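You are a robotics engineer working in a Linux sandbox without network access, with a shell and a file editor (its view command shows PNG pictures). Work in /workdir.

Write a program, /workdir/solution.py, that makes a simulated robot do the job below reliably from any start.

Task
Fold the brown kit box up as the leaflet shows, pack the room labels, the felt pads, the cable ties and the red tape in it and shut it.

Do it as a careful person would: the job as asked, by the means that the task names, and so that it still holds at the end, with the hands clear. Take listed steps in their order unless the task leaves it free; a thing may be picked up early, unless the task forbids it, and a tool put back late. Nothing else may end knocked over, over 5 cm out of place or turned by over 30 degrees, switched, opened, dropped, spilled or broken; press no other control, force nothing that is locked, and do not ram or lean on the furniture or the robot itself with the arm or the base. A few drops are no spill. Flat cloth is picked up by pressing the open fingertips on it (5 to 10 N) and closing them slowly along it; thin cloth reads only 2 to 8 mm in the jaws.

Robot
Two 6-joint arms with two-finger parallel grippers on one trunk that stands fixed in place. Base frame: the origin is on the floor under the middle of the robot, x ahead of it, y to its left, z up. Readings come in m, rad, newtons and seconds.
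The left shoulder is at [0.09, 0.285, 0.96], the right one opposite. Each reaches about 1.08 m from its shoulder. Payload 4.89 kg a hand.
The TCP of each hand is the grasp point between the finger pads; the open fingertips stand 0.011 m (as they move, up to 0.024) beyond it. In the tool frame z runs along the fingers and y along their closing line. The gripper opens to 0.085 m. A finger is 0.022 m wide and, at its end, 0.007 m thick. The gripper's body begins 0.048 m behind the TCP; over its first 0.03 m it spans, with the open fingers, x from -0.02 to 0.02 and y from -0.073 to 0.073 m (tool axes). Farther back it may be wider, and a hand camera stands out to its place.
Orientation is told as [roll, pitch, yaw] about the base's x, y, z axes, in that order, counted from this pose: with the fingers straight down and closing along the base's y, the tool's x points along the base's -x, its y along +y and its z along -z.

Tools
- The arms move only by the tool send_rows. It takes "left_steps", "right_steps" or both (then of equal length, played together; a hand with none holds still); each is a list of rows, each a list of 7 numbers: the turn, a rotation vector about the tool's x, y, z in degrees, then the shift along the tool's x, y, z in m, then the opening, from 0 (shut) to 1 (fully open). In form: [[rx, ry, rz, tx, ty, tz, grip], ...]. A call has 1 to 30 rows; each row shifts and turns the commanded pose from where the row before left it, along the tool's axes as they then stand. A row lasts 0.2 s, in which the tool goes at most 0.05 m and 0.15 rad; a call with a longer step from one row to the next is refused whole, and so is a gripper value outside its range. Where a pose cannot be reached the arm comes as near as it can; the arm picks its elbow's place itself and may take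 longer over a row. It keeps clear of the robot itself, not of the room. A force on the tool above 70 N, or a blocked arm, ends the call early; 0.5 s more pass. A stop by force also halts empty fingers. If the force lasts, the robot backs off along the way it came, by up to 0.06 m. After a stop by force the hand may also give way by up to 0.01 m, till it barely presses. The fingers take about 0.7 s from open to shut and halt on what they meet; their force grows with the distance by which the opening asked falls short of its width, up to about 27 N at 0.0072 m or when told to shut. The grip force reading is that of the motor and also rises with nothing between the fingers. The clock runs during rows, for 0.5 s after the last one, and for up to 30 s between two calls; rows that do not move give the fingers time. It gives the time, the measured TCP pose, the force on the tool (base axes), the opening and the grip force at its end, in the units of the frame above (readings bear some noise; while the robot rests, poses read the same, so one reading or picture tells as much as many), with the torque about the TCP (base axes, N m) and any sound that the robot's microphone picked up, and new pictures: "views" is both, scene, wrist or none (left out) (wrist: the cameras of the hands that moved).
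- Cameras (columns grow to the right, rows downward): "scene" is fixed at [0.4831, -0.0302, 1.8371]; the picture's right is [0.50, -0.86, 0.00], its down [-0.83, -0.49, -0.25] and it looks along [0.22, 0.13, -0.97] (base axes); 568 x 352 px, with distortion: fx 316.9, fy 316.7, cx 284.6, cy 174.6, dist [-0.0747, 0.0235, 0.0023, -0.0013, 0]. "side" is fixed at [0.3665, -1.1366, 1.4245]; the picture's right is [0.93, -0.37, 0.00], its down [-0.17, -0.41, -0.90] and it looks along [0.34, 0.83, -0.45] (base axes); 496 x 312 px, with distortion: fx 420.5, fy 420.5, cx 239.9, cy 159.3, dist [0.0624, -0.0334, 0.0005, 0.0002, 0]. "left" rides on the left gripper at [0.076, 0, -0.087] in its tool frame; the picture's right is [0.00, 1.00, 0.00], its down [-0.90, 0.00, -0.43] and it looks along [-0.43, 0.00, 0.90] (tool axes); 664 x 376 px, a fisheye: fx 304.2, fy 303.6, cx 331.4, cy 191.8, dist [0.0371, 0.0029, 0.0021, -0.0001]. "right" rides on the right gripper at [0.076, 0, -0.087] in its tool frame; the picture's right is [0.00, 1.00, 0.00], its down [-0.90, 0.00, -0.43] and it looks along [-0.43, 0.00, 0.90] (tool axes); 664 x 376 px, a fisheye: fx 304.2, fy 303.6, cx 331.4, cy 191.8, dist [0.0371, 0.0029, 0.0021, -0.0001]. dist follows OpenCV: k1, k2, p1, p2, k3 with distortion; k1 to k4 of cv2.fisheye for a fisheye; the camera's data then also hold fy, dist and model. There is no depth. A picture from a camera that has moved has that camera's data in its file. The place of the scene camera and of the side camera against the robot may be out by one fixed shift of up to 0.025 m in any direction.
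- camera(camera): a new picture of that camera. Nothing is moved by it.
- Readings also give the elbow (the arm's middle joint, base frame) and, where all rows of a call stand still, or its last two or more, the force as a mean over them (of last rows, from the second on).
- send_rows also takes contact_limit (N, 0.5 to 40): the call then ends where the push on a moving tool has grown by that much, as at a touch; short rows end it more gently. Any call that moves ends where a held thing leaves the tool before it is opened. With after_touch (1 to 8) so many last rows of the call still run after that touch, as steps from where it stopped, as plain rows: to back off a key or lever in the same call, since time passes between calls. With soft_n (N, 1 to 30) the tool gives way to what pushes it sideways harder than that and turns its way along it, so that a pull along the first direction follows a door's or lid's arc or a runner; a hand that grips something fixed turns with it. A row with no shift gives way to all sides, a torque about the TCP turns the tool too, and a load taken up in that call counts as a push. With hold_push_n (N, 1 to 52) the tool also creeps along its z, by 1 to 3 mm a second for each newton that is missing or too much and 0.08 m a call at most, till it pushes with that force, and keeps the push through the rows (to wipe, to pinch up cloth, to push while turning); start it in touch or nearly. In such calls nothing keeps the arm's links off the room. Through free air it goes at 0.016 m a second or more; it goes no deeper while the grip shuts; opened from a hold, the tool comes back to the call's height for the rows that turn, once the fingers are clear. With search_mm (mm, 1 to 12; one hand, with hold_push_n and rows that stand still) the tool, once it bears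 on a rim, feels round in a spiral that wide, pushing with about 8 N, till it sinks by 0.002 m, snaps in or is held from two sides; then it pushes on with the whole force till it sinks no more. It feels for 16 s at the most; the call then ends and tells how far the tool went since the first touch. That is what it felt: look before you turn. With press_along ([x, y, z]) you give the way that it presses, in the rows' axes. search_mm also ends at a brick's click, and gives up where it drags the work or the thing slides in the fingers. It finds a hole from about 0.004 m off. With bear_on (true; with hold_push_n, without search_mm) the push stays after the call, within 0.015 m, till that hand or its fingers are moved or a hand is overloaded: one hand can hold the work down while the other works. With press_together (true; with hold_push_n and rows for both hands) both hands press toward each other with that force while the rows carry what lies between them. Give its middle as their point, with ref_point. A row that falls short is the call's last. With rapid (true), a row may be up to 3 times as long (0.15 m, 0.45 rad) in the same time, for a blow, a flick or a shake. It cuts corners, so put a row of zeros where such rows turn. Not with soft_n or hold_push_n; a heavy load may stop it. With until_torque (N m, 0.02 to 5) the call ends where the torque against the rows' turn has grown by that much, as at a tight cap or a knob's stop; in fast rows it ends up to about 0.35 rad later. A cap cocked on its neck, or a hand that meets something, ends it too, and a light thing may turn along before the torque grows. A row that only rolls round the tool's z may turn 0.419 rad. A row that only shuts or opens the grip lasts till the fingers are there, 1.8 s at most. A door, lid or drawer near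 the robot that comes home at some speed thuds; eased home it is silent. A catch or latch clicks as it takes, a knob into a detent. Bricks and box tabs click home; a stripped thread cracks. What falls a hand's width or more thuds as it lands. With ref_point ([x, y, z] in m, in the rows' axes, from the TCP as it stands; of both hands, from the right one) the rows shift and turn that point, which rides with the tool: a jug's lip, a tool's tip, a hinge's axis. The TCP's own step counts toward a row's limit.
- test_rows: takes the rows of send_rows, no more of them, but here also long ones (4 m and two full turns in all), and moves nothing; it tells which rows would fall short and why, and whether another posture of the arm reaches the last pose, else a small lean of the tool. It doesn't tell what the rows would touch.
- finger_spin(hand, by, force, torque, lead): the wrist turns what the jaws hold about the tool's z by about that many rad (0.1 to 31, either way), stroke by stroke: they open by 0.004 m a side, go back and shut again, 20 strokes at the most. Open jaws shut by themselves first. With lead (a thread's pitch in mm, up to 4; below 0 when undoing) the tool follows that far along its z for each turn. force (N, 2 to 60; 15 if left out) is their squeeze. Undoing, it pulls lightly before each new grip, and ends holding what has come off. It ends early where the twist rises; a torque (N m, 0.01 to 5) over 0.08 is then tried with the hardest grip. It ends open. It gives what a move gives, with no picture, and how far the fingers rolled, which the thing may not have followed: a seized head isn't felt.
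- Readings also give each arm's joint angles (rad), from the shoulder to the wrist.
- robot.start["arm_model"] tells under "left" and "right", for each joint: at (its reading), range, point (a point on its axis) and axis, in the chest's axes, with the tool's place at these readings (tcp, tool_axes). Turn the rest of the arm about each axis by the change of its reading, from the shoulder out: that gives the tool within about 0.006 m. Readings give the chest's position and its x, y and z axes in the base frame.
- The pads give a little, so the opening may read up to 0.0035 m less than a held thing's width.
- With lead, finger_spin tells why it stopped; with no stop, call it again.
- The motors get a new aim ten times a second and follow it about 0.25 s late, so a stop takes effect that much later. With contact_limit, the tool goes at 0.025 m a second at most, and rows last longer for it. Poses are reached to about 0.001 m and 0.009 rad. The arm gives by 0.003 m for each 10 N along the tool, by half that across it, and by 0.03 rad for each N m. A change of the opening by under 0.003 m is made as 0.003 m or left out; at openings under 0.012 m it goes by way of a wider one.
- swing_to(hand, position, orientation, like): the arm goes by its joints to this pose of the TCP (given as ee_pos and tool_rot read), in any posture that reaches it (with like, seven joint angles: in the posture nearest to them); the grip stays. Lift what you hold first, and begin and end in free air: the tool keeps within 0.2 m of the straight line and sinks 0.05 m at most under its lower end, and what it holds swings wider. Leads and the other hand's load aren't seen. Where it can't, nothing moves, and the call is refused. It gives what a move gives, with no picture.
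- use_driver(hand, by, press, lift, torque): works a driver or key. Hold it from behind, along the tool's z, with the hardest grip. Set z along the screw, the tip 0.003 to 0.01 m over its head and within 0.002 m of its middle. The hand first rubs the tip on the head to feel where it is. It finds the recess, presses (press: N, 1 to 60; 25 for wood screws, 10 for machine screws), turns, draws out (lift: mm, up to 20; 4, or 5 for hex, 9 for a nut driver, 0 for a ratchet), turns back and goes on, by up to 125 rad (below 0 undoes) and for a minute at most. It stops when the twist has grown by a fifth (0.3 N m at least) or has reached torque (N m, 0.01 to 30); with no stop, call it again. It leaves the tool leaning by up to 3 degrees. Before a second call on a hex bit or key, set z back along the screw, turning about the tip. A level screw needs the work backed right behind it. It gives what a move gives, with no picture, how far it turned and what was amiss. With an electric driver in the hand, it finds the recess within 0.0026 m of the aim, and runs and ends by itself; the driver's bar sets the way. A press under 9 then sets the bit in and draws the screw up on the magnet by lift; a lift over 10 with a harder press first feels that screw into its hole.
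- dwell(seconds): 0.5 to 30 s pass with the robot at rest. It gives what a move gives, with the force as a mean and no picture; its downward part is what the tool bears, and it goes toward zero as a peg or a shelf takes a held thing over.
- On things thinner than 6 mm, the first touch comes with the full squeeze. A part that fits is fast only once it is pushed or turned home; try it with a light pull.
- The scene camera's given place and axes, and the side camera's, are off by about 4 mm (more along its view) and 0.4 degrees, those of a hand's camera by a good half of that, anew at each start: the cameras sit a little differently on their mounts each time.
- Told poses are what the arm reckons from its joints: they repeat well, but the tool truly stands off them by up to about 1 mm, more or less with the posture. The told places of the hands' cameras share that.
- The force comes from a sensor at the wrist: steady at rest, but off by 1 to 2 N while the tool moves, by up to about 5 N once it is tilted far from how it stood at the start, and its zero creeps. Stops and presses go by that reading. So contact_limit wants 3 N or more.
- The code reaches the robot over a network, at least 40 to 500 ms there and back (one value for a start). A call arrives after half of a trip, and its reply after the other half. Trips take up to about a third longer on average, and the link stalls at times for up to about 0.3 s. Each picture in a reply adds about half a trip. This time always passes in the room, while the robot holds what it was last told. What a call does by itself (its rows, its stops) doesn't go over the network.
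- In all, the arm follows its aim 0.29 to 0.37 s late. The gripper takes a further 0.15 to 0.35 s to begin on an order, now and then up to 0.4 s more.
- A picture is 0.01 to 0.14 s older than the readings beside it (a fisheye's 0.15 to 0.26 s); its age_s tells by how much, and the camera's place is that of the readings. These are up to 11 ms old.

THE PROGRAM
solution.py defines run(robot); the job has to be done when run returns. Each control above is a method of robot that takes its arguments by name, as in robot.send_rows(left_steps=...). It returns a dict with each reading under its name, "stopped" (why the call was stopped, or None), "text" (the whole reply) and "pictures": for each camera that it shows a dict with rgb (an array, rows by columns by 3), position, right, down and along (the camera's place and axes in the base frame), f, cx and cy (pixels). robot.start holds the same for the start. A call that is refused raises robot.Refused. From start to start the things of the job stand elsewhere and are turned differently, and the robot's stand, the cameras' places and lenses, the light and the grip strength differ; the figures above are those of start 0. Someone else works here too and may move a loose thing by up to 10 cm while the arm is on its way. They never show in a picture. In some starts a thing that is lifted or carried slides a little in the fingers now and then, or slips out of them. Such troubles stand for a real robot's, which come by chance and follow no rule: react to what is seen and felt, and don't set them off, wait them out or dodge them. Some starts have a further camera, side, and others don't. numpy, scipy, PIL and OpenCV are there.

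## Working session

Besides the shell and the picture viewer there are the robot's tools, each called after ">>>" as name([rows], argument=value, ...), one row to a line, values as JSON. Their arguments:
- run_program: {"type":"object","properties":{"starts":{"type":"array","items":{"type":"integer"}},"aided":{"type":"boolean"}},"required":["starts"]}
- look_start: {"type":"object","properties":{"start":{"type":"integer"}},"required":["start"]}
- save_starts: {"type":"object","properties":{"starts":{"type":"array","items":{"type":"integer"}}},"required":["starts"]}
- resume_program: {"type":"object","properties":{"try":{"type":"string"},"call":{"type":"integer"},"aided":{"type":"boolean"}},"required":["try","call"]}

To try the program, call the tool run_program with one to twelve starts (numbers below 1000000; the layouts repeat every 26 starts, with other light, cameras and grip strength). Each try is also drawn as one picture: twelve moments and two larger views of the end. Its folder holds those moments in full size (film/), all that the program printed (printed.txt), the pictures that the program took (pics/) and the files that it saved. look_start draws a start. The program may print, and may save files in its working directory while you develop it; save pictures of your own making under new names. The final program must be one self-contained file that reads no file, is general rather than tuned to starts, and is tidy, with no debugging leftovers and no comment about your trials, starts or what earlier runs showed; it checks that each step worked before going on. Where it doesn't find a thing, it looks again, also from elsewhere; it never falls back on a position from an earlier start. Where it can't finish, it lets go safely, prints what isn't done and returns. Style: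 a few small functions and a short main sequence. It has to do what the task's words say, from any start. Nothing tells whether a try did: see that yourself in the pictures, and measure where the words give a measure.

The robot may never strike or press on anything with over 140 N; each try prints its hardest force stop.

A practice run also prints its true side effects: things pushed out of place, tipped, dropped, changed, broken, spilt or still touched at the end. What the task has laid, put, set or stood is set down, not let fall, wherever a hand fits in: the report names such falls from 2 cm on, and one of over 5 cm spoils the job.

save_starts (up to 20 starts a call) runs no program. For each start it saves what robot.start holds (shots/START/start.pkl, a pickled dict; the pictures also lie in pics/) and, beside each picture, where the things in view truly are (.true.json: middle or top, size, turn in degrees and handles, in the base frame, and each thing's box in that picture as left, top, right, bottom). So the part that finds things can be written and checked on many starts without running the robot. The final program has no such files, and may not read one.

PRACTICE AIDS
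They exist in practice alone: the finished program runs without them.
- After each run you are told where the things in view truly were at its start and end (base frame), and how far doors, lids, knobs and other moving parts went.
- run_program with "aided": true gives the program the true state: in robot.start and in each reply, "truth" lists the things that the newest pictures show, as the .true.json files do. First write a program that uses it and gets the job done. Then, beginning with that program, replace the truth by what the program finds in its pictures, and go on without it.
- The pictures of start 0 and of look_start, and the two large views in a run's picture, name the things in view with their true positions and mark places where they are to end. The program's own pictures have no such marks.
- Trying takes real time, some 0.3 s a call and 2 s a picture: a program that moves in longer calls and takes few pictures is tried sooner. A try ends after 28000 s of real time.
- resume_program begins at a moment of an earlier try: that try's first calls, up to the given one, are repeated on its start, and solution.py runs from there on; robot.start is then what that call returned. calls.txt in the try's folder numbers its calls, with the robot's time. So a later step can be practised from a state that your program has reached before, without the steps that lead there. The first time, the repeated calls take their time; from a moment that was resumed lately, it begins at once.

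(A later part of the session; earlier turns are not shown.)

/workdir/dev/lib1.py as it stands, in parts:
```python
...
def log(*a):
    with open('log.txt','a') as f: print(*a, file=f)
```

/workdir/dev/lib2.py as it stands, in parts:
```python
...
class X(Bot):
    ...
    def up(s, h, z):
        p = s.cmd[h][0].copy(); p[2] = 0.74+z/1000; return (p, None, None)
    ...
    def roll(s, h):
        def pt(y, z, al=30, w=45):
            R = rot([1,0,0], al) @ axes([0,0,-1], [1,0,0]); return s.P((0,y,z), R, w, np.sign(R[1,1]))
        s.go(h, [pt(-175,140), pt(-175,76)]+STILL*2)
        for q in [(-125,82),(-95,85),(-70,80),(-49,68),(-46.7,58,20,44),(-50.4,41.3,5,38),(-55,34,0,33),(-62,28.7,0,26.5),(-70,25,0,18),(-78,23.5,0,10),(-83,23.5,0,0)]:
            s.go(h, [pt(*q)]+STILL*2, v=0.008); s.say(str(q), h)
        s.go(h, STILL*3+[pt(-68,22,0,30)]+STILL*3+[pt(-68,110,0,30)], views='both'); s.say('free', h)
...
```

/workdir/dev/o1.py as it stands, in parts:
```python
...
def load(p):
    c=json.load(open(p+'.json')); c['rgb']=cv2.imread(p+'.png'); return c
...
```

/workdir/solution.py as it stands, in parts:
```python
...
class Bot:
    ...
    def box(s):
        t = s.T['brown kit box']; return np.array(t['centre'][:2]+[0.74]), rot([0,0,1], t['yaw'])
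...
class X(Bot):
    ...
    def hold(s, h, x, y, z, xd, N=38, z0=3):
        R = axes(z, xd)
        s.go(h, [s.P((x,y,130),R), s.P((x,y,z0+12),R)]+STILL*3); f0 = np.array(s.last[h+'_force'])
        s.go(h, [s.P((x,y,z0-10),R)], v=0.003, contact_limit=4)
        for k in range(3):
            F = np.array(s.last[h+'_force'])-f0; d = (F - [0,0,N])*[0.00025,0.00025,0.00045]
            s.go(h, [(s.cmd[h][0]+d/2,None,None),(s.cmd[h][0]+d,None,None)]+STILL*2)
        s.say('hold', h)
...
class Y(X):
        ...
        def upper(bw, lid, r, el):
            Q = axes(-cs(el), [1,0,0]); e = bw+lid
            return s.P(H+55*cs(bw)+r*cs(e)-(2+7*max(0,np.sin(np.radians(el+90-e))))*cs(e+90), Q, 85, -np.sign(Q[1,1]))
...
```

```bash
mkdir -p /workdir/src; cd /workdir; cat > src/a_model.py <<'E'
"""Folds the brown kit box as its leaflet shows, packs the four goods and shuts it.

Lengths are in mm, angles in degrees. The box frame has its origin under the middle
of the base, x toward the right side, y toward the lid and z up.
"""
import cv2
import numpy as np
from scipy.optimize import least_squares, minimize
from scipy.spatial.transform import Rotation

X, Y, Z = np.eye(3)
HANDS = ("left", "right")
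TABLE_HEIGHT = 740.0  # a first guess: the pictures and a touch correct it
CARD = 3.0
SIGN = {"right": 1, "left": -1, "back": 1, "front": -1}


class Trouble(Exception):
    """A step did not go as it should."""


# ---------------------------------------------------------------- geometry

def rot(axis, degrees):
    x, y, z = np.asarray(axis, float) / np.linalg.norm(axis)
    k, a = np.array([[0, -z, y], [z, 0, -x], [-y, x, 0]]), np.radians(degrees)
    return np.eye(3) + np.sin(a) * k + (1 - np.cos(a)) * k @ k


def heading(degrees):
    return rot(Z, degrees) @ X


def bearing(vector):
    return np.degrees(np.arctan2(vector[1], vector[0]))


def wrap(degrees, period=360):
    return (degrees + period / 2) % period - period / 2


def tool(along, camera_side):
    """Tool axes with the fingers along one direction and the camera toward another."""
    z = np.asarray(along, float) / np.linalg.norm(along)
    x = camera_side - z * (camera_side @ z)
    x = x / np.linalg.norm(x)
    return np.column_stack([x, np.cross(z, x), z])


def panel(parent, hinge, outward, outline):
    faces = [(x, y, z) for z in (0, CARD) for x, y in outline]
    return parent, np.array([*hinge, CARD / 2]), np.asarray(outward, float), np.array(faces)


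def strip(y0, half0, y1, half1):
    return [(-half0, y0), (half0, y0), (half1, y1), (-half1, y1)]


def blank():
    """Each panel's parent, hinge, outward direction and corners on the flat blank."""
    panels = {
        "base": panel(None, (0, 0), X, strip(-86.5, 96.5, 86.5, 96.5)),
        "front wall": panel("base", (0, -86.5), -Y, strip(-86.5, 98, -141.5, 98)),
        "wall top": panel("front wall", (0, -141.5), -Y, strip(-141.5, 94, -148.3, 94)),
        "inner wall": panel("wall top", (0, -148.3), -Y, strip(-148.3, 94, -201, 90)),
        "back wall": panel("base", (0, 86.5), Y, strip(86.5, 98, 141.5, 98)),
        "lid": panel("back wall", (0, 141.5), Y, strip(141.5, 92, 304.5, 92)),
        "flap": panel("lid", (0, 304.5), Y, strip(304.5, 86.5, 349, 75.5)),
    }
    ear = [(99, 83.2), (150.5, 83.2), (150.5, 124), (140, 142.5), (99, 142.5)]
    wing = [(92, 145.5), (104, 151), (121, 164), (133, 179), (140, 196), (140, 276), (92, 295)]
    tab = [(36, -201), (68, -201), (66, -204), (38, -204)]
    for side in ("right", "left"):
        sx = SIGN[side]
        wall = [(sx * x, y) for x, y in [(96.5, -83.2), (151, -83.2), (151, 83.2), (96.5, 83.2)]]
        panels[f"{side} side"] = panel("base", (sx * 96.5, 0), sx * X, wall)
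        panels[f"{side} wing"] = panel("lid", (sx * 92, 0), sx * X, [(sx * x, y) for x, y in wing])
        panels[f"{side} tab"] = panel("inner wall", (0, -201), -Y, [(sx * x, y) for x, y in tab])
        for end in ("front", "back"):
            sy = SIGN[end]
            outline = [(sx * x, sy * y) for x, y in ear]
            panels[f"{side} {end} ear"] = panel(f"{side} side", (0, sy * 83.2), sy * Y, outline)
    return panels


PANELS = blank()


def box_frame(state):
    return rot(Z, state["yaw"]), np.array([state["x"], state["y"], state["z"]])


def box_solids(state):
    """The corners of every panel in the base frame, for the box's place and fold angles."""
    frames, solids = {None: box_frame(state)}, []
    for name, (parent, hinge, outward, corners) in PANELS.items():
        axes, origin = frames[parent]
        if state.get(name):
            fold = rot((outward[1], -outward[0], 0), state[name])
            axes, origin = axes @ fold, origin + axes @ (hinge - fold @ hinge)
        frames[name] = axes, origin
        solids.append(corners @ axes.T + origin)
    return solids

E
cat > src/b_vision.py <<'E'

# ---------------------------------------------------------------- seeing

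def project(picture, points):
    """Pixels and depths of base-frame points in a picture."""
    rays = points - 1000 * np.asarray(picture["position"])
    x, y, z = (rays @ np.asarray(picture[axis]) for axis in ("right", "down", "along"))
    k = picture.get("dist", np.zeros(5))
    if picture.get("model") == "fisheye":
        radius = np.hypot(x, y) + 1e-9
        angle = np.arctan2(radius, z)
        scale = angle * np.polyval([*k[3::-1], 1], angle ** 2) / radius
        u, v = x * scale, y * scale
    else:
        x, y = x / np.maximum(z, 1), y / np.maximum(z, 1)
        r2 = np.minimum(x * x + y * y, 2)
        scale = np.polyval([k[4], k[1], k[0], 1], r2)
        u = x * scale + 2 * k[2] * x * y + k[3] * (r2 + 2 * x * x)
        v = y * scale + 2 * k[3] * x * y + k[2] * (r2 + 2 * y * y)
    pixels = [picture["f"] * u + picture["cx"], picture.get("fy", picture["f"]) * v + picture["cy"]]
    return np.stack(pixels, -1), z


class View:
    """A picture redrawn as a map of the table's plane, one pixel to the millimetre."""

    def __init__(self, camera, picture, centre, half, blobs=()):
        self.camera, self.height = camera, centre[2]
        self.eye = 1000 * np.asarray(picture["position"])
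        self.axes = np.column_stack([picture[axis] for axis in ("right", "down", "along")])
        self.corner = np.asarray(centre[:2]) - half
        self.grid = np.stack(np.meshgrid(*[np.arange(2.0 * half)] * 2), -1) + self.corner
        pixels, _ = project(picture, np.dstack([self.grid, np.full((2 * half,) * 2, self.height)]))
        pixels = pixels.astype(np.float32)
        rgb = np.asarray(picture["rgb"], np.float32)
        clear = np.pad(np.ones(np.array(rgb.shape[:2]) - 4, np.uint8), 2)
        for point, radius in blobs:
            pixel, depth = project(picture, point)
            if depth > 20:
                size = picture["f"] * radius / np.linalg.norm(point - self.eye)
                cv2.circle(clear, tuple(int(p) for p in pixel), int(size), 0, -1)
        self.seen = cv2.remap(clear, pixels, None, cv2.INTER_NEAREST) > 0
        self.rgb = cv2.GaussianBlur(cv2.remap(rgb, pixels, None, cv2.INTER_LINEAR), (0, 0), 1) + 3
        self.sort_colours()

    def sort_colours(self):
        """Takes the light's colour out, and tells brown card from grey table."""
        level = self.rgb[..., 1]
        lit = self.seen & (level > 0.45 * np.percentile(level[self.seen], 90)) if self.seen.any() else self.seen
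        if lit.sum() > 1000:
            warmth = self.rgb[lit][:, 0] / self.rgb[lit][:, 2]
            grey = self.rgb[lit][(warmth > np.percentile(warmth, 10)) & (warmth <= np.percentile(warmth, 45))]
            self.rgb /= np.median(grey, axis=0)
        r, g, b = self.rgb.transpose(2, 0, 1)
        warmth = np.log(r / b)
        self.brown = r - b
        self.card = self.seen & (warmth > 0.33) & (r > 0.2) & (g > 0.5 * r)
        self.table = self.seen & (abs(warmth) < 0.25) & (g > 0.4)

    def spots(self, points, state):
        """Where base-frame points show on the map, given how the camera sits on its mount."""
        mount = np.array([state.get((self.camera, i), 0.0) for i in range(6)])
        rays = points - self.eye - self.axes @ mount[:3]
        rays = rays + np.cross(self.axes @ np.radians(mount[3:]), rays)
        return self.eye[:2] + rays[..., :2] * (self.height - self.eye[2]) / rays[..., 2:] - self.corner

    def cover(self, solids, state):
        """The part of the map that convex solids cover."""
        mask = np.zeros(self.seen.shape, np.uint8)
        for solid in solids:
            hull = cv2.convexHull(np.round(8 * self.spots(solid, state)).astype(np.int32))
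            cv2.fillConvexPoly(mask, hull, 1, shift=3)
        return mask


def sample(image, spots):
    return cv2.remap(image.astype(np.float32), spots.astype(np.float32), None, cv2.INTER_LINEAR)


def outline_matches(view, state, reach):
    """Points on the box's expected outline, each with the card's edge found across it."""
    solids, first, rows = box_solids(state), 0, []
    spots = view.spots(np.vstack(solids), state)
    for solid in solids:
        hull = first + cv2.convexHull(spots[first:first + len(solid)].astype(np.float32), returnPoints=False)[:, 0]
        first += len(solid)
        for i, j in zip(hull, np.roll(hull, -1)):
            length = np.linalg.norm(spots[j] - spots[i])
            rows += [(i, j, d / length) for d in np.arange(4, length - 3, 5)]
    i, j, t = (np.array(column) for column in zip(*rows))
    point = spots[i] + (spots[j] - spots[i]) * t[:, None]
    normal = (spots[j] - spots[i]) @ [[0, -1], [1, 0]]
    normal /= np.linalg.norm(normal, axis=1)[:, None]
    steps = np.arange(-reach - 4, reach + 5)
    across = point[:, None] + normal[:, None] * steps[:, None]
    covered = sample(view.cover(solids, state), across)[:, reach + 6:reach + 12].max(1) > 0.5
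    brown, card, table = (sample(layer, across) for layer in (view.brown, view.card, view.table))
    drop = (brown[:, 3:-5] - brown[:, 5:-3]) * (card[:, :-8] > 0.5) * (table[:, 8:] > 0.5)
    weight = np.maximum(drop - 0.5 * drop.max(1, keepdims=True), 0)
    weight *= abs(steps[4:-4] - steps[4:-4][drop.argmax(1), None]) <= 3
    keep = ~covered & (drop.max(1) > 0.03)
    found = (weight @ steps[4:-4])[keep] / weight.sum(1)[keep] + (point * normal).sum(1)[keep]
    return i[keep], j[keep], t[keep, None], normal[keep], found


def fit_box(views, state, freedom, reaches=(14, 8, 4, 4)):
    """Fits the values named in freedom (with their spreads) to the card's outline in the views."""
    keys, spread = list(freedom), np.array(list(freedom.values()), float)
    prior = np.array([state.get(key, 0.0) for key in keys])

    def trial(change):
        return {**state, **dict(zip(keys, prior + change * spread))}

    def misses(change, matches):
        now = trial(change)
        corners, parts = np.vstack(box_solids(now)), [change]
        for view, (i, j, t, normal, found) in zip(views, matches):
            spots = view.spots(corners, now)
            parts.append(((spots[i] + (spots[j] - spots[i]) * t) * normal).sum(1) - found)
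        return np.concatenate(parts)

    change = np.zeros(len(keys))
    for reach in reaches:
        matches = [outline_matches(view, trial(change), reach) for view in views]
        change = least_squares(misses, change, loss="cauchy", f_scale=reach / 4, max_nfev=8, args=(matches,)).x
    return trial(change), int((abs(misses(change, matches)[len(keys):]) < 1.5).sum())


def search_box(view, state, yaws):
    """The box's place on a map, roughly: its shape is tried everywhere at each yaw."""
    def shrink(image):
        return cv2.resize(image.astype(np.float32), None, fx=0.25, fy=0.25, interpolation=cv2.INTER_AREA)

    evidence, best = np.pad(shrink(view.card) - shrink(view.table), 60), (-np.inf, state)
    for yaw in yaws:
        turned = {**state, "yaw": yaw}
        inside = shrink(view.cover(box_solids(turned), turned))
        around = cv2.dilate(inside, np.ones((11, 11))) - inside
        shape = inside / inside.sum() - around / around.sum()
        left, top, width, height = cv2.boundingRect((shape != 0).astype(np.uint8))
        scores = cv2.matchTemplate(evidence, shape[top:top + height, left:left + width], cv2.TM_CCORR)
        _, score, _, (column, row) = cv2.minMaxLoc(scores)
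        if score > best[0]:
            best = score, {**turned, "x": state["x"] + 4 * (column - 60 - left), "y": state["y"] + 4 * (row - 60 - top)}
    return best

E
cat > dev/t1.py <<'E'
import sys,json,glob,pickle,time
exec(open('src/a_model.py').read()+open('src/b_vision.py').read())
def loadpic(f):
    c=json.load(open(f[:-4]+'.json')); c=dict(c); c['rgb']=cv2.imread(f)[...,::-1]; return c
def truth(k):
    T={}
    for f in glob.glob(f'/workdir/shots/{k}/pics/*.true.json'):
        for t in json.load(open(f))['things']: T[t['name']]=t
    return T
def draw(v,st=None,marks=True):
    im=np.clip(v.rgb[...,::-1]*150,0,255).astype(np.uint8).copy(); im[~v.seen]//=3
    if st:
        for s in box_solids(st):
            cv2.polylines(im,[cv2.convexHull(np.round(8*v.spots(s,st)).astype(np.int32))],True,(255,255,0),1,cv2.LINE_AA,3)
    return im
def classes(v):
    im=np.zeros(v.seen.shape+(3,),np.uint8); im[v.card]=(0,140,255); im[v.table]=(200,200,200); return im
E
cat runs/003_start0/pics/002_right.json; python3 - <<'E'
exec(open('dev/t1.py').read())
for k in range(26):
    st=pickle.load(open(f'shots/{k}/start.pkl','rb')); T=truth(k)['brown kit box']
    t0=time.time()
    v=View('scene',st['pictures']['scene'],(650,-200,740),700)
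    s0=dict(x=650,y=-200,z=740,yaw=0)
    sc,s=search_box(v,s0,range(0,360,5))
    s2,n=fit_box([v],s,dict(x=20,y=20,yaw=5))
    print(k,'%.2f'%sc,n,np.round([s2['x']-T['centre'][0]*1000,s2['y']-T['centre'][1]*1000,wrap(s2['yaw']-T['yaw'])],1),'%.1fs'%(time.time()-t0))
E
```

```text
{"position": [0.7436, -0.0505, 1.0258], "right": [-0.0032, 1.0, -0.0017], "down": [0.6254, 0.0034, 0.7802], "along": [0.7802, 0.0015, -0.6254], "f": 304.2, "cx": 331.4, "cy": 191.8, "fy": 303.6, "dist": [0.0371, 0.0029, 0.0021, -0.0001], "model": "fisheye", "age_s": 0.164}0 1.51 129 [-15.1  15.6  -0.5] 1.9s
1 1.88 126 [ 0.3 -3.   0.3] 1.7s
2 1.63 132 [-17.3   7.4  -0.4] 1.8s
3 1.03 110 [-15.5  -8.8  -0.1] 1.5s
4 1.82 136 [-22.7 -12.7  -0.3] 1.8s
5 1.87 190 [ 6.9 -4.  -0.2] 1.4s
6 1.65 128 [-16.6   8.9   0.2] 1.4s
7 1.88 125 [ 3.2 -0.7  0.3] 1.6s
8 1.54 140 [ -8.6 -15.2  -0.4] 1.7s
9 1.68 120 [-7.7  7.6 -0.6] 1.7s
10 1.76 132 [-18.1   6.5  -0.1] 1.6s
11 1.90 215 [-11.2  -0.9   0.2] 1.9s
12 1.57 130 [ -5.3 -16.6  -0.6] 2.0s
13 1.28 126 [-5.4 -1.8 -0.1] 1.9s
14 1.83 116 [10.6  6.8 -0.7] 1.7s
15 1.70 112 [-0.5 13.2 -0.8] 2.3s
16 1.47 118 [-25.2  11.8  -0.5] 1.4s
17 1.69 146 [-19.1 -12.8  -0.1] 1.6s
18 1.86 127 [ -0.  -22.9   0.7] 1.9s
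19 1.59 126 [-14.9  13.5  -0.6] 1.8s
20 1.43 126 [-5.9  2.7 -0.8] 1.4s
21 1.36 128 [ 11.1 -12.8  -0.3] 2.2s
22 1.75 119 [11.3  3.8 -0.8] 2.2s
23 1.82 147 [-4.9  8.4 -0.1] 1.8s
24 1.56 189 [-14.5   0.4   0.1] 1.4s
25 1.61 129 [-4.5 -8.2  0.4] 1.5s
```

```bash
cd /workdir; python3 - <<'E'
exec(open('dev/t1.py').read())
s0=dict(x=773,y=-65,z=740,yaw=152)
c=(box_frame(s0)[0]@[0,70,0]+box_frame(s0)[1])
vs=[View('right',loadpic(f'runs/003_start0/pics/00{i}_right.png'),c,330) for i in range(2,8)]
for v in vs: print(v.eye, v.axes[:,2])
fr=dict(x=10,y=10,yaw=3,z=5); fr.update({('right',i):(2.5 if i<3 else .25) for i in range(6)})
t0=time.time();s,n=fit_box(vs,s0,fr); print(n,{k:round(v,2) for k,v in s.items()},time.time()-t0)
ims=[draw(v,s) for v in vs]
cv2.imwrite('view/a.png',np.vstack([np.hstack(ims[:3]),np.hstack(ims[3:])]))
E
```

```text
[ 743.6  -50.5 1025.8] [ 0.7802  0.0015 -0.6254]
[814.7  49.6 995.3] [ 0.7787 -0.0043 -0.6273]
[ 814.9 -148.7  994.5] [ 0.7815 -0.0013 -0.624 ]
[ 727.6  -52.6 1031.8] [ 4.7e-03  9.0e-04 -1.0e+00]
[ 649.7 -219.8 1030.6] [ 0.0047  0.0013 -1.    ]
[728.5 -15.  988.4] [ 0.0079  0.0011 -1.    ]
613 {'x': np.float64(771.12), 'y': np.float64(-66.01), 'z': np.float64(742.38), 'yaw': np.float64(151.59), ('right', 0): np.float64(0.53), ('right', 1): np.float64(1.27), ('right', 2): np.float64(-3.06), ('right', 3): np.float64(0.3), ('right', 4): np.float64(0.14), ('right', 5): np.float64(0.47)} 0.39383530616760254
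```

View /workdir/view/a.png

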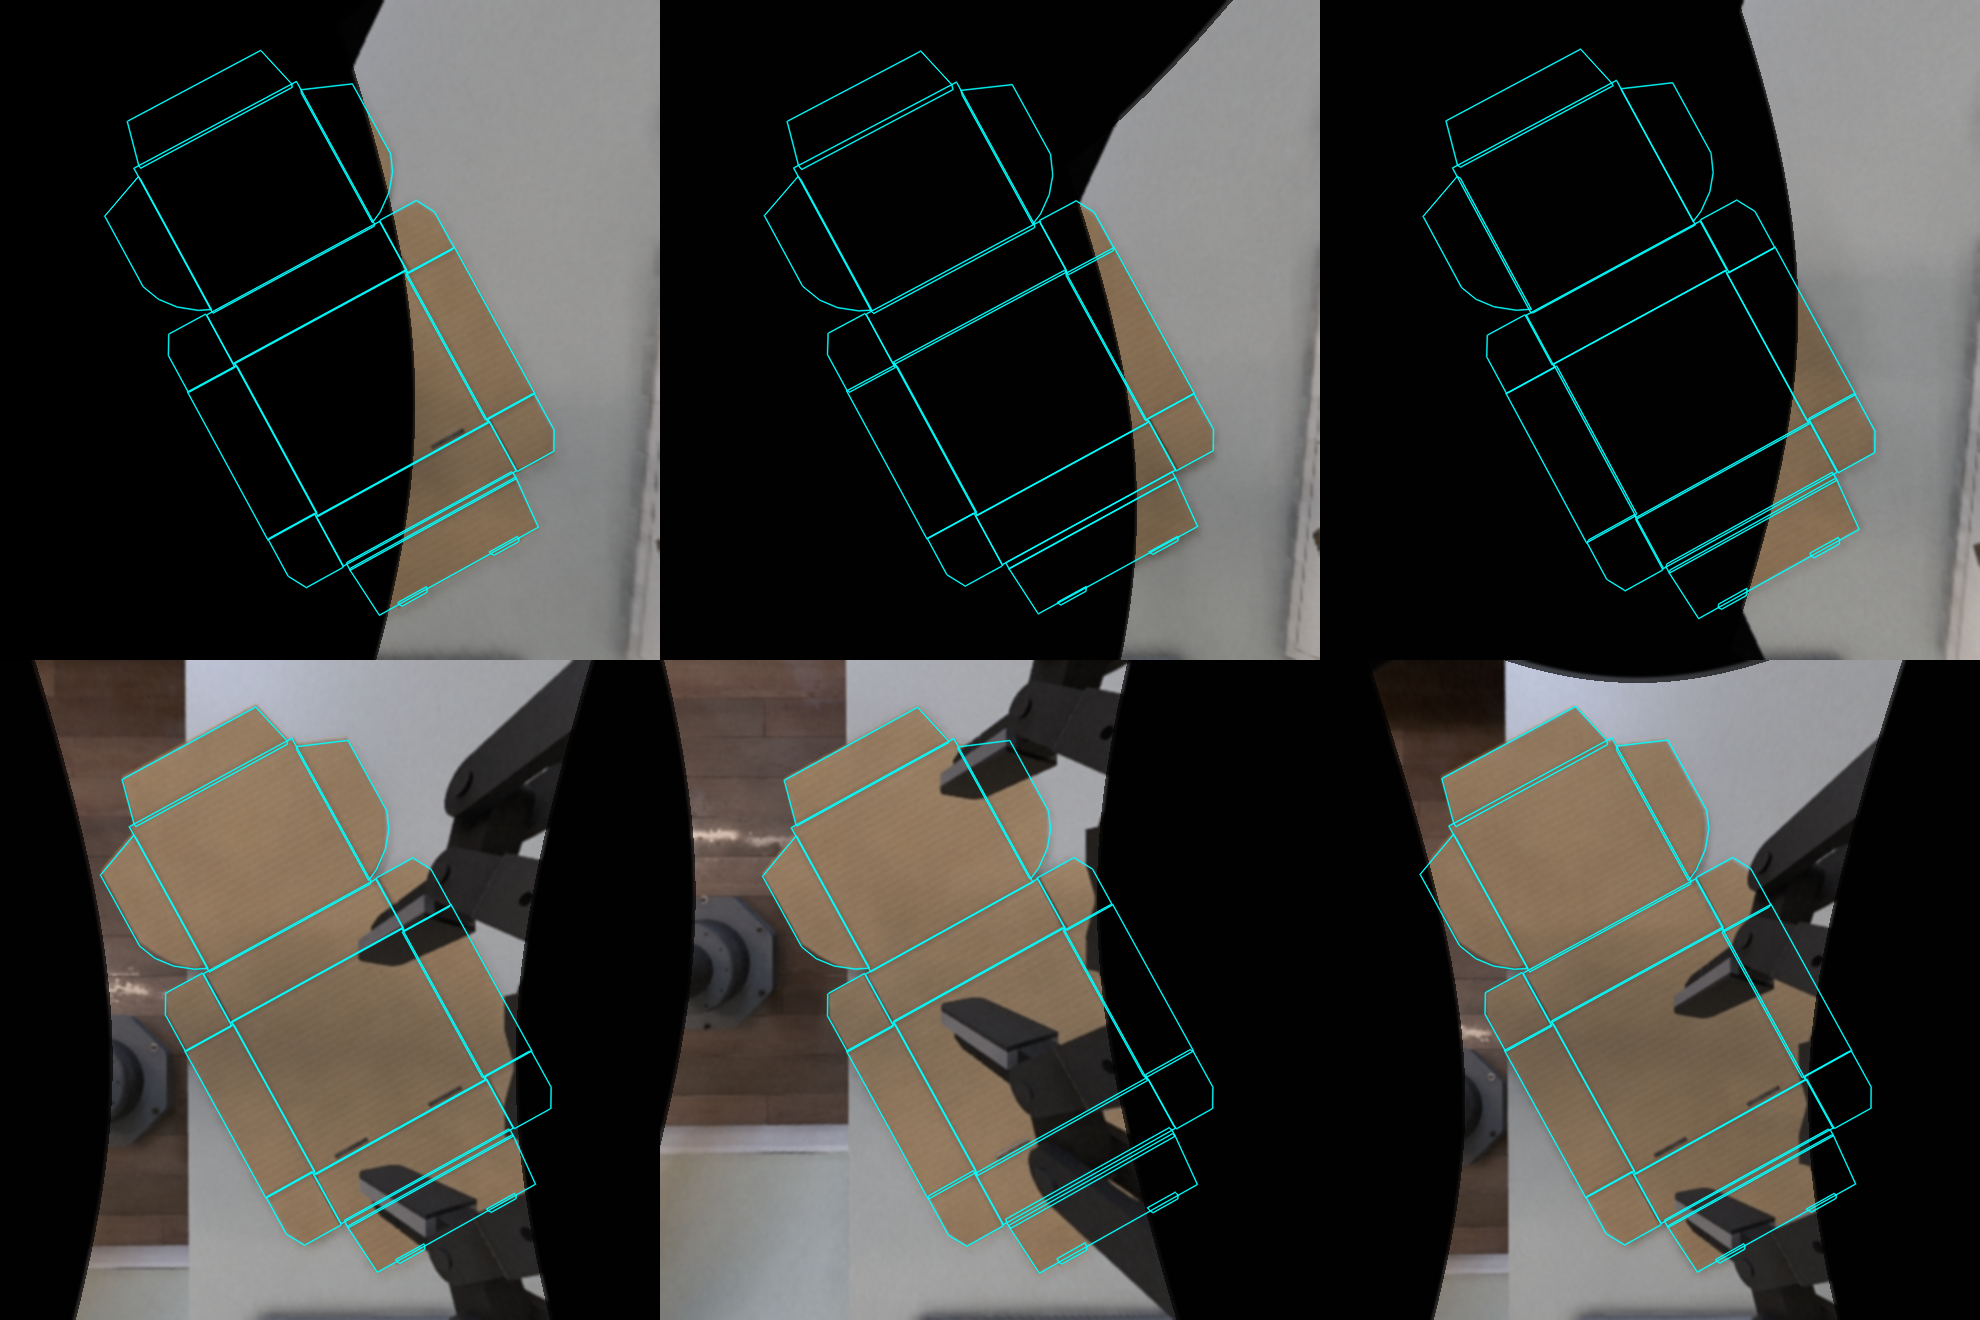

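```bash
cd /workdir; cat > src/c_rig.py <<'E'

# ---------------------------------------------------------------- moving

def tip_length(opening):
    """How far the fingertips stand beyond the TCP."""
    return np.sqrt(57.15 ** 2 - (opening / 2 - 5.5) ** 2) - 32.8


def stay(rows, opening=None):
    return [(None, None, opening)] * rows


class Arm:
    """One arm. A waypoint is (TCP, tool axes, opening); None leaves a part as it is."""

    def __init__(self, job, name):
        self.job, self.name = job, name
        self.shoulder = 1000 * (np.array(job.reply["chest position"]) + job.reply["arm_model"][name]["point"][0])
        self.opening = min(self.width(), 85)
        self.pressing = None
        self.sync()

    def read(self, what):
        return np.array(self.job.reply[f"{self.name}_{what}"])

    def width(self):
        return 1000 * float(self.read("gripper_width"))

    def pose(self):
        return 1000 * self.read("ee_pos"), Rotation.from_euler("xyz", self.read("tool_rot")).as_matrix() @ rot(Y, 180)

    def sync(self):
        self.place, self.axes = self.pose()

    def spare_reach(self, place, axes):
        wrist = place - 242 * axes[:, 2] - self.shoulder
        flat = np.sqrt(max(wrist[0] ** 2 + wrist[1] ** 2 - 134 ** 2, 0))
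        return 817 - np.hypot(flat - 100, wrist[2])

    def blobs(self):
        """Balls that cover the hand as a camera sees it."""
        place, axes = self.pose()
        half = self.width() / 2
        balls = [(0, 0, -60, 32), (0, 0, -100, 48), (80, 0, -98, 32), (0, 0, -160, 52), (0, 0, -242, 70)]
        for side in (1, -1):
            balls += [(0, side * (half + 4), 12, 15), (0, side * (half + 8), -8, 17), (0, side * (half + 16), -28, 22), (0, side * 48, -55, 28)]
        return [(place + axes @ ball[:3], ball[3]) for ball in balls]

    def divide(self, way, step, turn):
        place, axes, opening, stops = self.place, self.axes, self.opening, []
        for goal, goal_axes, goal_opening in way:
            shift = np.zeros(3) if goal is None else goal - place
            spin = np.zeros(3) if goal_axes is None else Rotation.from_matrix(axes.T @ goal_axes).as_rotvec()
            opening = opening if goal_opening is None else goal_opening
            count = int(np.ceil(max(np.linalg.norm(shift) / step, np.degrees(np.linalg.norm(spin)) / turn, 1e-3)))
            for _ in range(count):
                place, axes = place + shift / count, axes @ Rotation.from_rotvec(spin / count).as_matrix()
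                stops.append((place, axes, opening))
        return stops

    def row(self, place, axes, opening):
        spin = Rotation.from_matrix(self.axes.T @ axes).as_rotvec(degrees=True)
        shift = self.axes.T @ (place - self.place) / 1000
        self.place, self.axes, self.opening = place, axes, opening
        return [float(value) for value in (*spin, *shift, opening / 85)]

    def move(self, way, step=45, turn=8, **options):
        """Follows the waypoints. Returns whether a touch that was asked for ended the move."""
        stops = self.divide(way, step, turn)
        while stops:
            part, stops = stops[:29], stops[29:]
            rows = [self.row(*stop) for stop in part]
            self.job.hear(self.job.robot.send_rows(**{f"{self.name}_steps": rows}, views="none", **options))
            stopped = self.job.reply["stopped"]
            if not stopped and "out of reach" not in self.job.reply["text"]:
                continue
            self.sync()
            if stopped and "as much as was asked" in stopped:
                return True
            if not stopped or "held thing left" not in stopped:
                raise Trouble(stopped or f"the {self.name} hand can't reach")
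            done = re.search(r"row (\d+)", stopped)
            stops = self.divide(part[int(done[1]) - 1 if done else -1:], step, turn) + stops
        return False

    def twist(self, place, axes):
        """The wrist's roll at a pose; it can't pass 180 degrees."""
        untilt = Rotation.align_vectors([-Z], [axes[:, 2]])[0]
        return wrap(bearing(untilt.apply(axes[:, 0])) - bearing(self.shoulder - place))

    def travel(self, waypoint, clear=130):
        """Goes to a waypoint over the box, rolling the wrist the way that its joint allows."""
        place, axes, opening = waypoint
        self.leave()
        start = self.place + Z * max(self.job.table + clear - self.place[2], 0)
        goal = place + Z * max(self.job.table + clear - place[2], 0)
        way = [(start, None, None)]
        first, last = self.twist(start, self.axes), self.twist(goal, axes)
        if abs(last - first) > 120:
            middle = (start + goal) / 2
            side = heading(bearing(self.shoulder - middle) + (first + last) / 2)
            way.append((middle, tool(self.axes[:, 2] + axes[:, 2], side), opening))
        self.move(way + [(goal, axes, opening), waypoint] + stay(2))
        self.sync()

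    def back_out(self, distance=120):
        self.pressing = None
        self.move([(self.place - distance * self.axes[:, 2], None, None)] + stay(1))

    def leave(self):
        """Ends a hold."""
        if self.pressing is not None:
            self.pressing = None
            self.move([(self.place + 30 * Z, None, None), (self.place + 130 * Z, None, None)] + stay(1))
            self.sync()


class Job:
    """The robot, and what is known of the table and the box."""

    def __init__(self, robot):
        self.robot, self.reply, self.heard = robot, robot.start, ""
        self.left, self.right = Arm(self, "left"), Arm(self, "right")
        self.table = TABLE_HEIGHT
        self.state = {"x": 650.0, "y": 0.0, "z": TABLE_HEIGHT, "yaw": 0.0}
        self.edge = None

    def hear(self, reply):
        self.reply = reply
        self.heard += "".join(re.findall(r"heard.*", reply["text"]))

    def dwell(self, seconds):
        self.hear(self.robot.dwell(seconds=seconds))

    def other(self, arm):
        return self.right if arm is self.left else self.left

    def point(self, box_point):
        return np.array([self.state["x"], self.state["y"], self.table]) + rot(Z, self.state["yaw"]) @ box_point

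    def at(self, tip, axes, opening=0, pad=None):
        """The waypoint that puts the fingertips, or the one toward pad, at a box-frame point."""
        side = 0 if pad is None else np.sign(axes[:, 1] @ pad)
        tcp = np.asarray(tip, float) - axes @ (0, side * opening / 2, tip_length(opening))
        return self.point(tcp), rot(Z, self.state["yaw"]) @ axes, opening

    def depth(self, points):
        """How far points lie inside the table's front edge."""
        return points[..., :2] @ heading(self.edge[0])[:2] - self.edge[1]

    def view(self, camera, centre, half=420):
        self.hear(self.robot.camera(camera=camera))
        centre = (*centre[:2], self.state["z"])
        view = View(camera, self.reply["pictures"][camera], centre, half, self.left.blobs() + self.right.blobs())
        if self.edge:
            view.card &= self.depth(view.grid) > 4
        return view

E
sed -i 's/^import cv2$/import re\n\nimport cv2/' src/a_model.py
cat > dev/hook.py <<'E'

# ---- development hooks
import pickle
np.set_printoptions(precision=1, suppress=True, linewidth=200)
def log(*a):
    with open('log.txt','a') as f: print(*a, file=f)
TRUTH = {}; NV=[0]
_hear = Job.hear
def hear(self, reply):
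    _hear(self, reply)
    for t in reply.get('truth') or []: TRUTH[t['name'].replace('brown kit box ','').replace('lid wing','wing').replace('lid flap','flap')] = t
    if reply['stopped'] and 'as much as was asked' not in reply['stopped']: log('   !!', reply['stopped'][:80])
Job.hear = hear
_view = Job.view
def view(self, camera, centre, half=420):
    v = _view(self, camera, centre, half)
    NV[0] += 1
    pickle.dump(dict(camera=camera, pic=self.reply['pictures'][camera], centre=centre, half=half, blobs=self.left.blobs()+self.right.blobs(), state=dict(self.state), edge=self.edge, truth=dict(TRUTH), clock=self.reply['clock']), open('v%03d.pkl' % NV[0],'wb'))
    return v
Job.view = view
def sh(k): return ''.join(w[0] for w in k.split()).upper() if k not in ('lid','flap') else k.upper()
E
cat > dev/x1.py <<'E'
def run(robot):
    job = Job(robot); job.hear(robot.start)
    v = job.view('scene', (650,-200), 700)
    job.state.update(x=650,y=-200)
    sc, job.state = search_box(v, job.state, range(0,360,5))
    job.state, n = fit_box([v], job.state, dict(x=20,y=20,yaw=5))
    for arm, y in ((job.right,120),(job.left,-30)):
        c = job.point((0,y,0)); toward = bearing(arm.shoulder-c)
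        for turn in (-85,0,85):
            R = tool(-Z, heading(toward+turn)); p = c + Z*215 - R[:,0]*20
            while arm.spare_reach(p,R) < 20: p = p + heading(toward)*10
            log(arm.name, turn, p, arm.spare_reach(p,R))
            arm.travel((p,R,0)); job.view(arm.name, c)
        if arm is job.right: arm.travel((job.point((0,300,250))+heading(toward)*100, tool(-Z,heading(toward)), 0))
    g = np.mean([TRUTH[n]['centre'] for n in ('felt pads','red tape','room labels','cable ties') if n in TRUTH],0)*1000
    arm = job.left; toward = bearing(arm.shoulder-g)
    for turn, h, w in ((0,200,0),(-85,130,70),(0,130,70)):
        R = tool(-Z, heading(toward+turn)); arm.travel((g+Z*h, R, w)); job.view('left', g)
E
cat > dev/mk <<'E'
#!/bin/bash
cd /workdir; cat src/[a-z]_*.py dev/hook.py "$@" > solution.py; python3 -c "import ast;ast.parse(open('solution.py').read())"
E
chmod +x dev/mk; dev/mk dev/x1.py; grep -h "held thing" runs/038_start14/calls.txt runs/038_start14/log.txt | head -3
```

```text
!! stopped in row 4 (right hand): the held thing left the tool; the comma 
```

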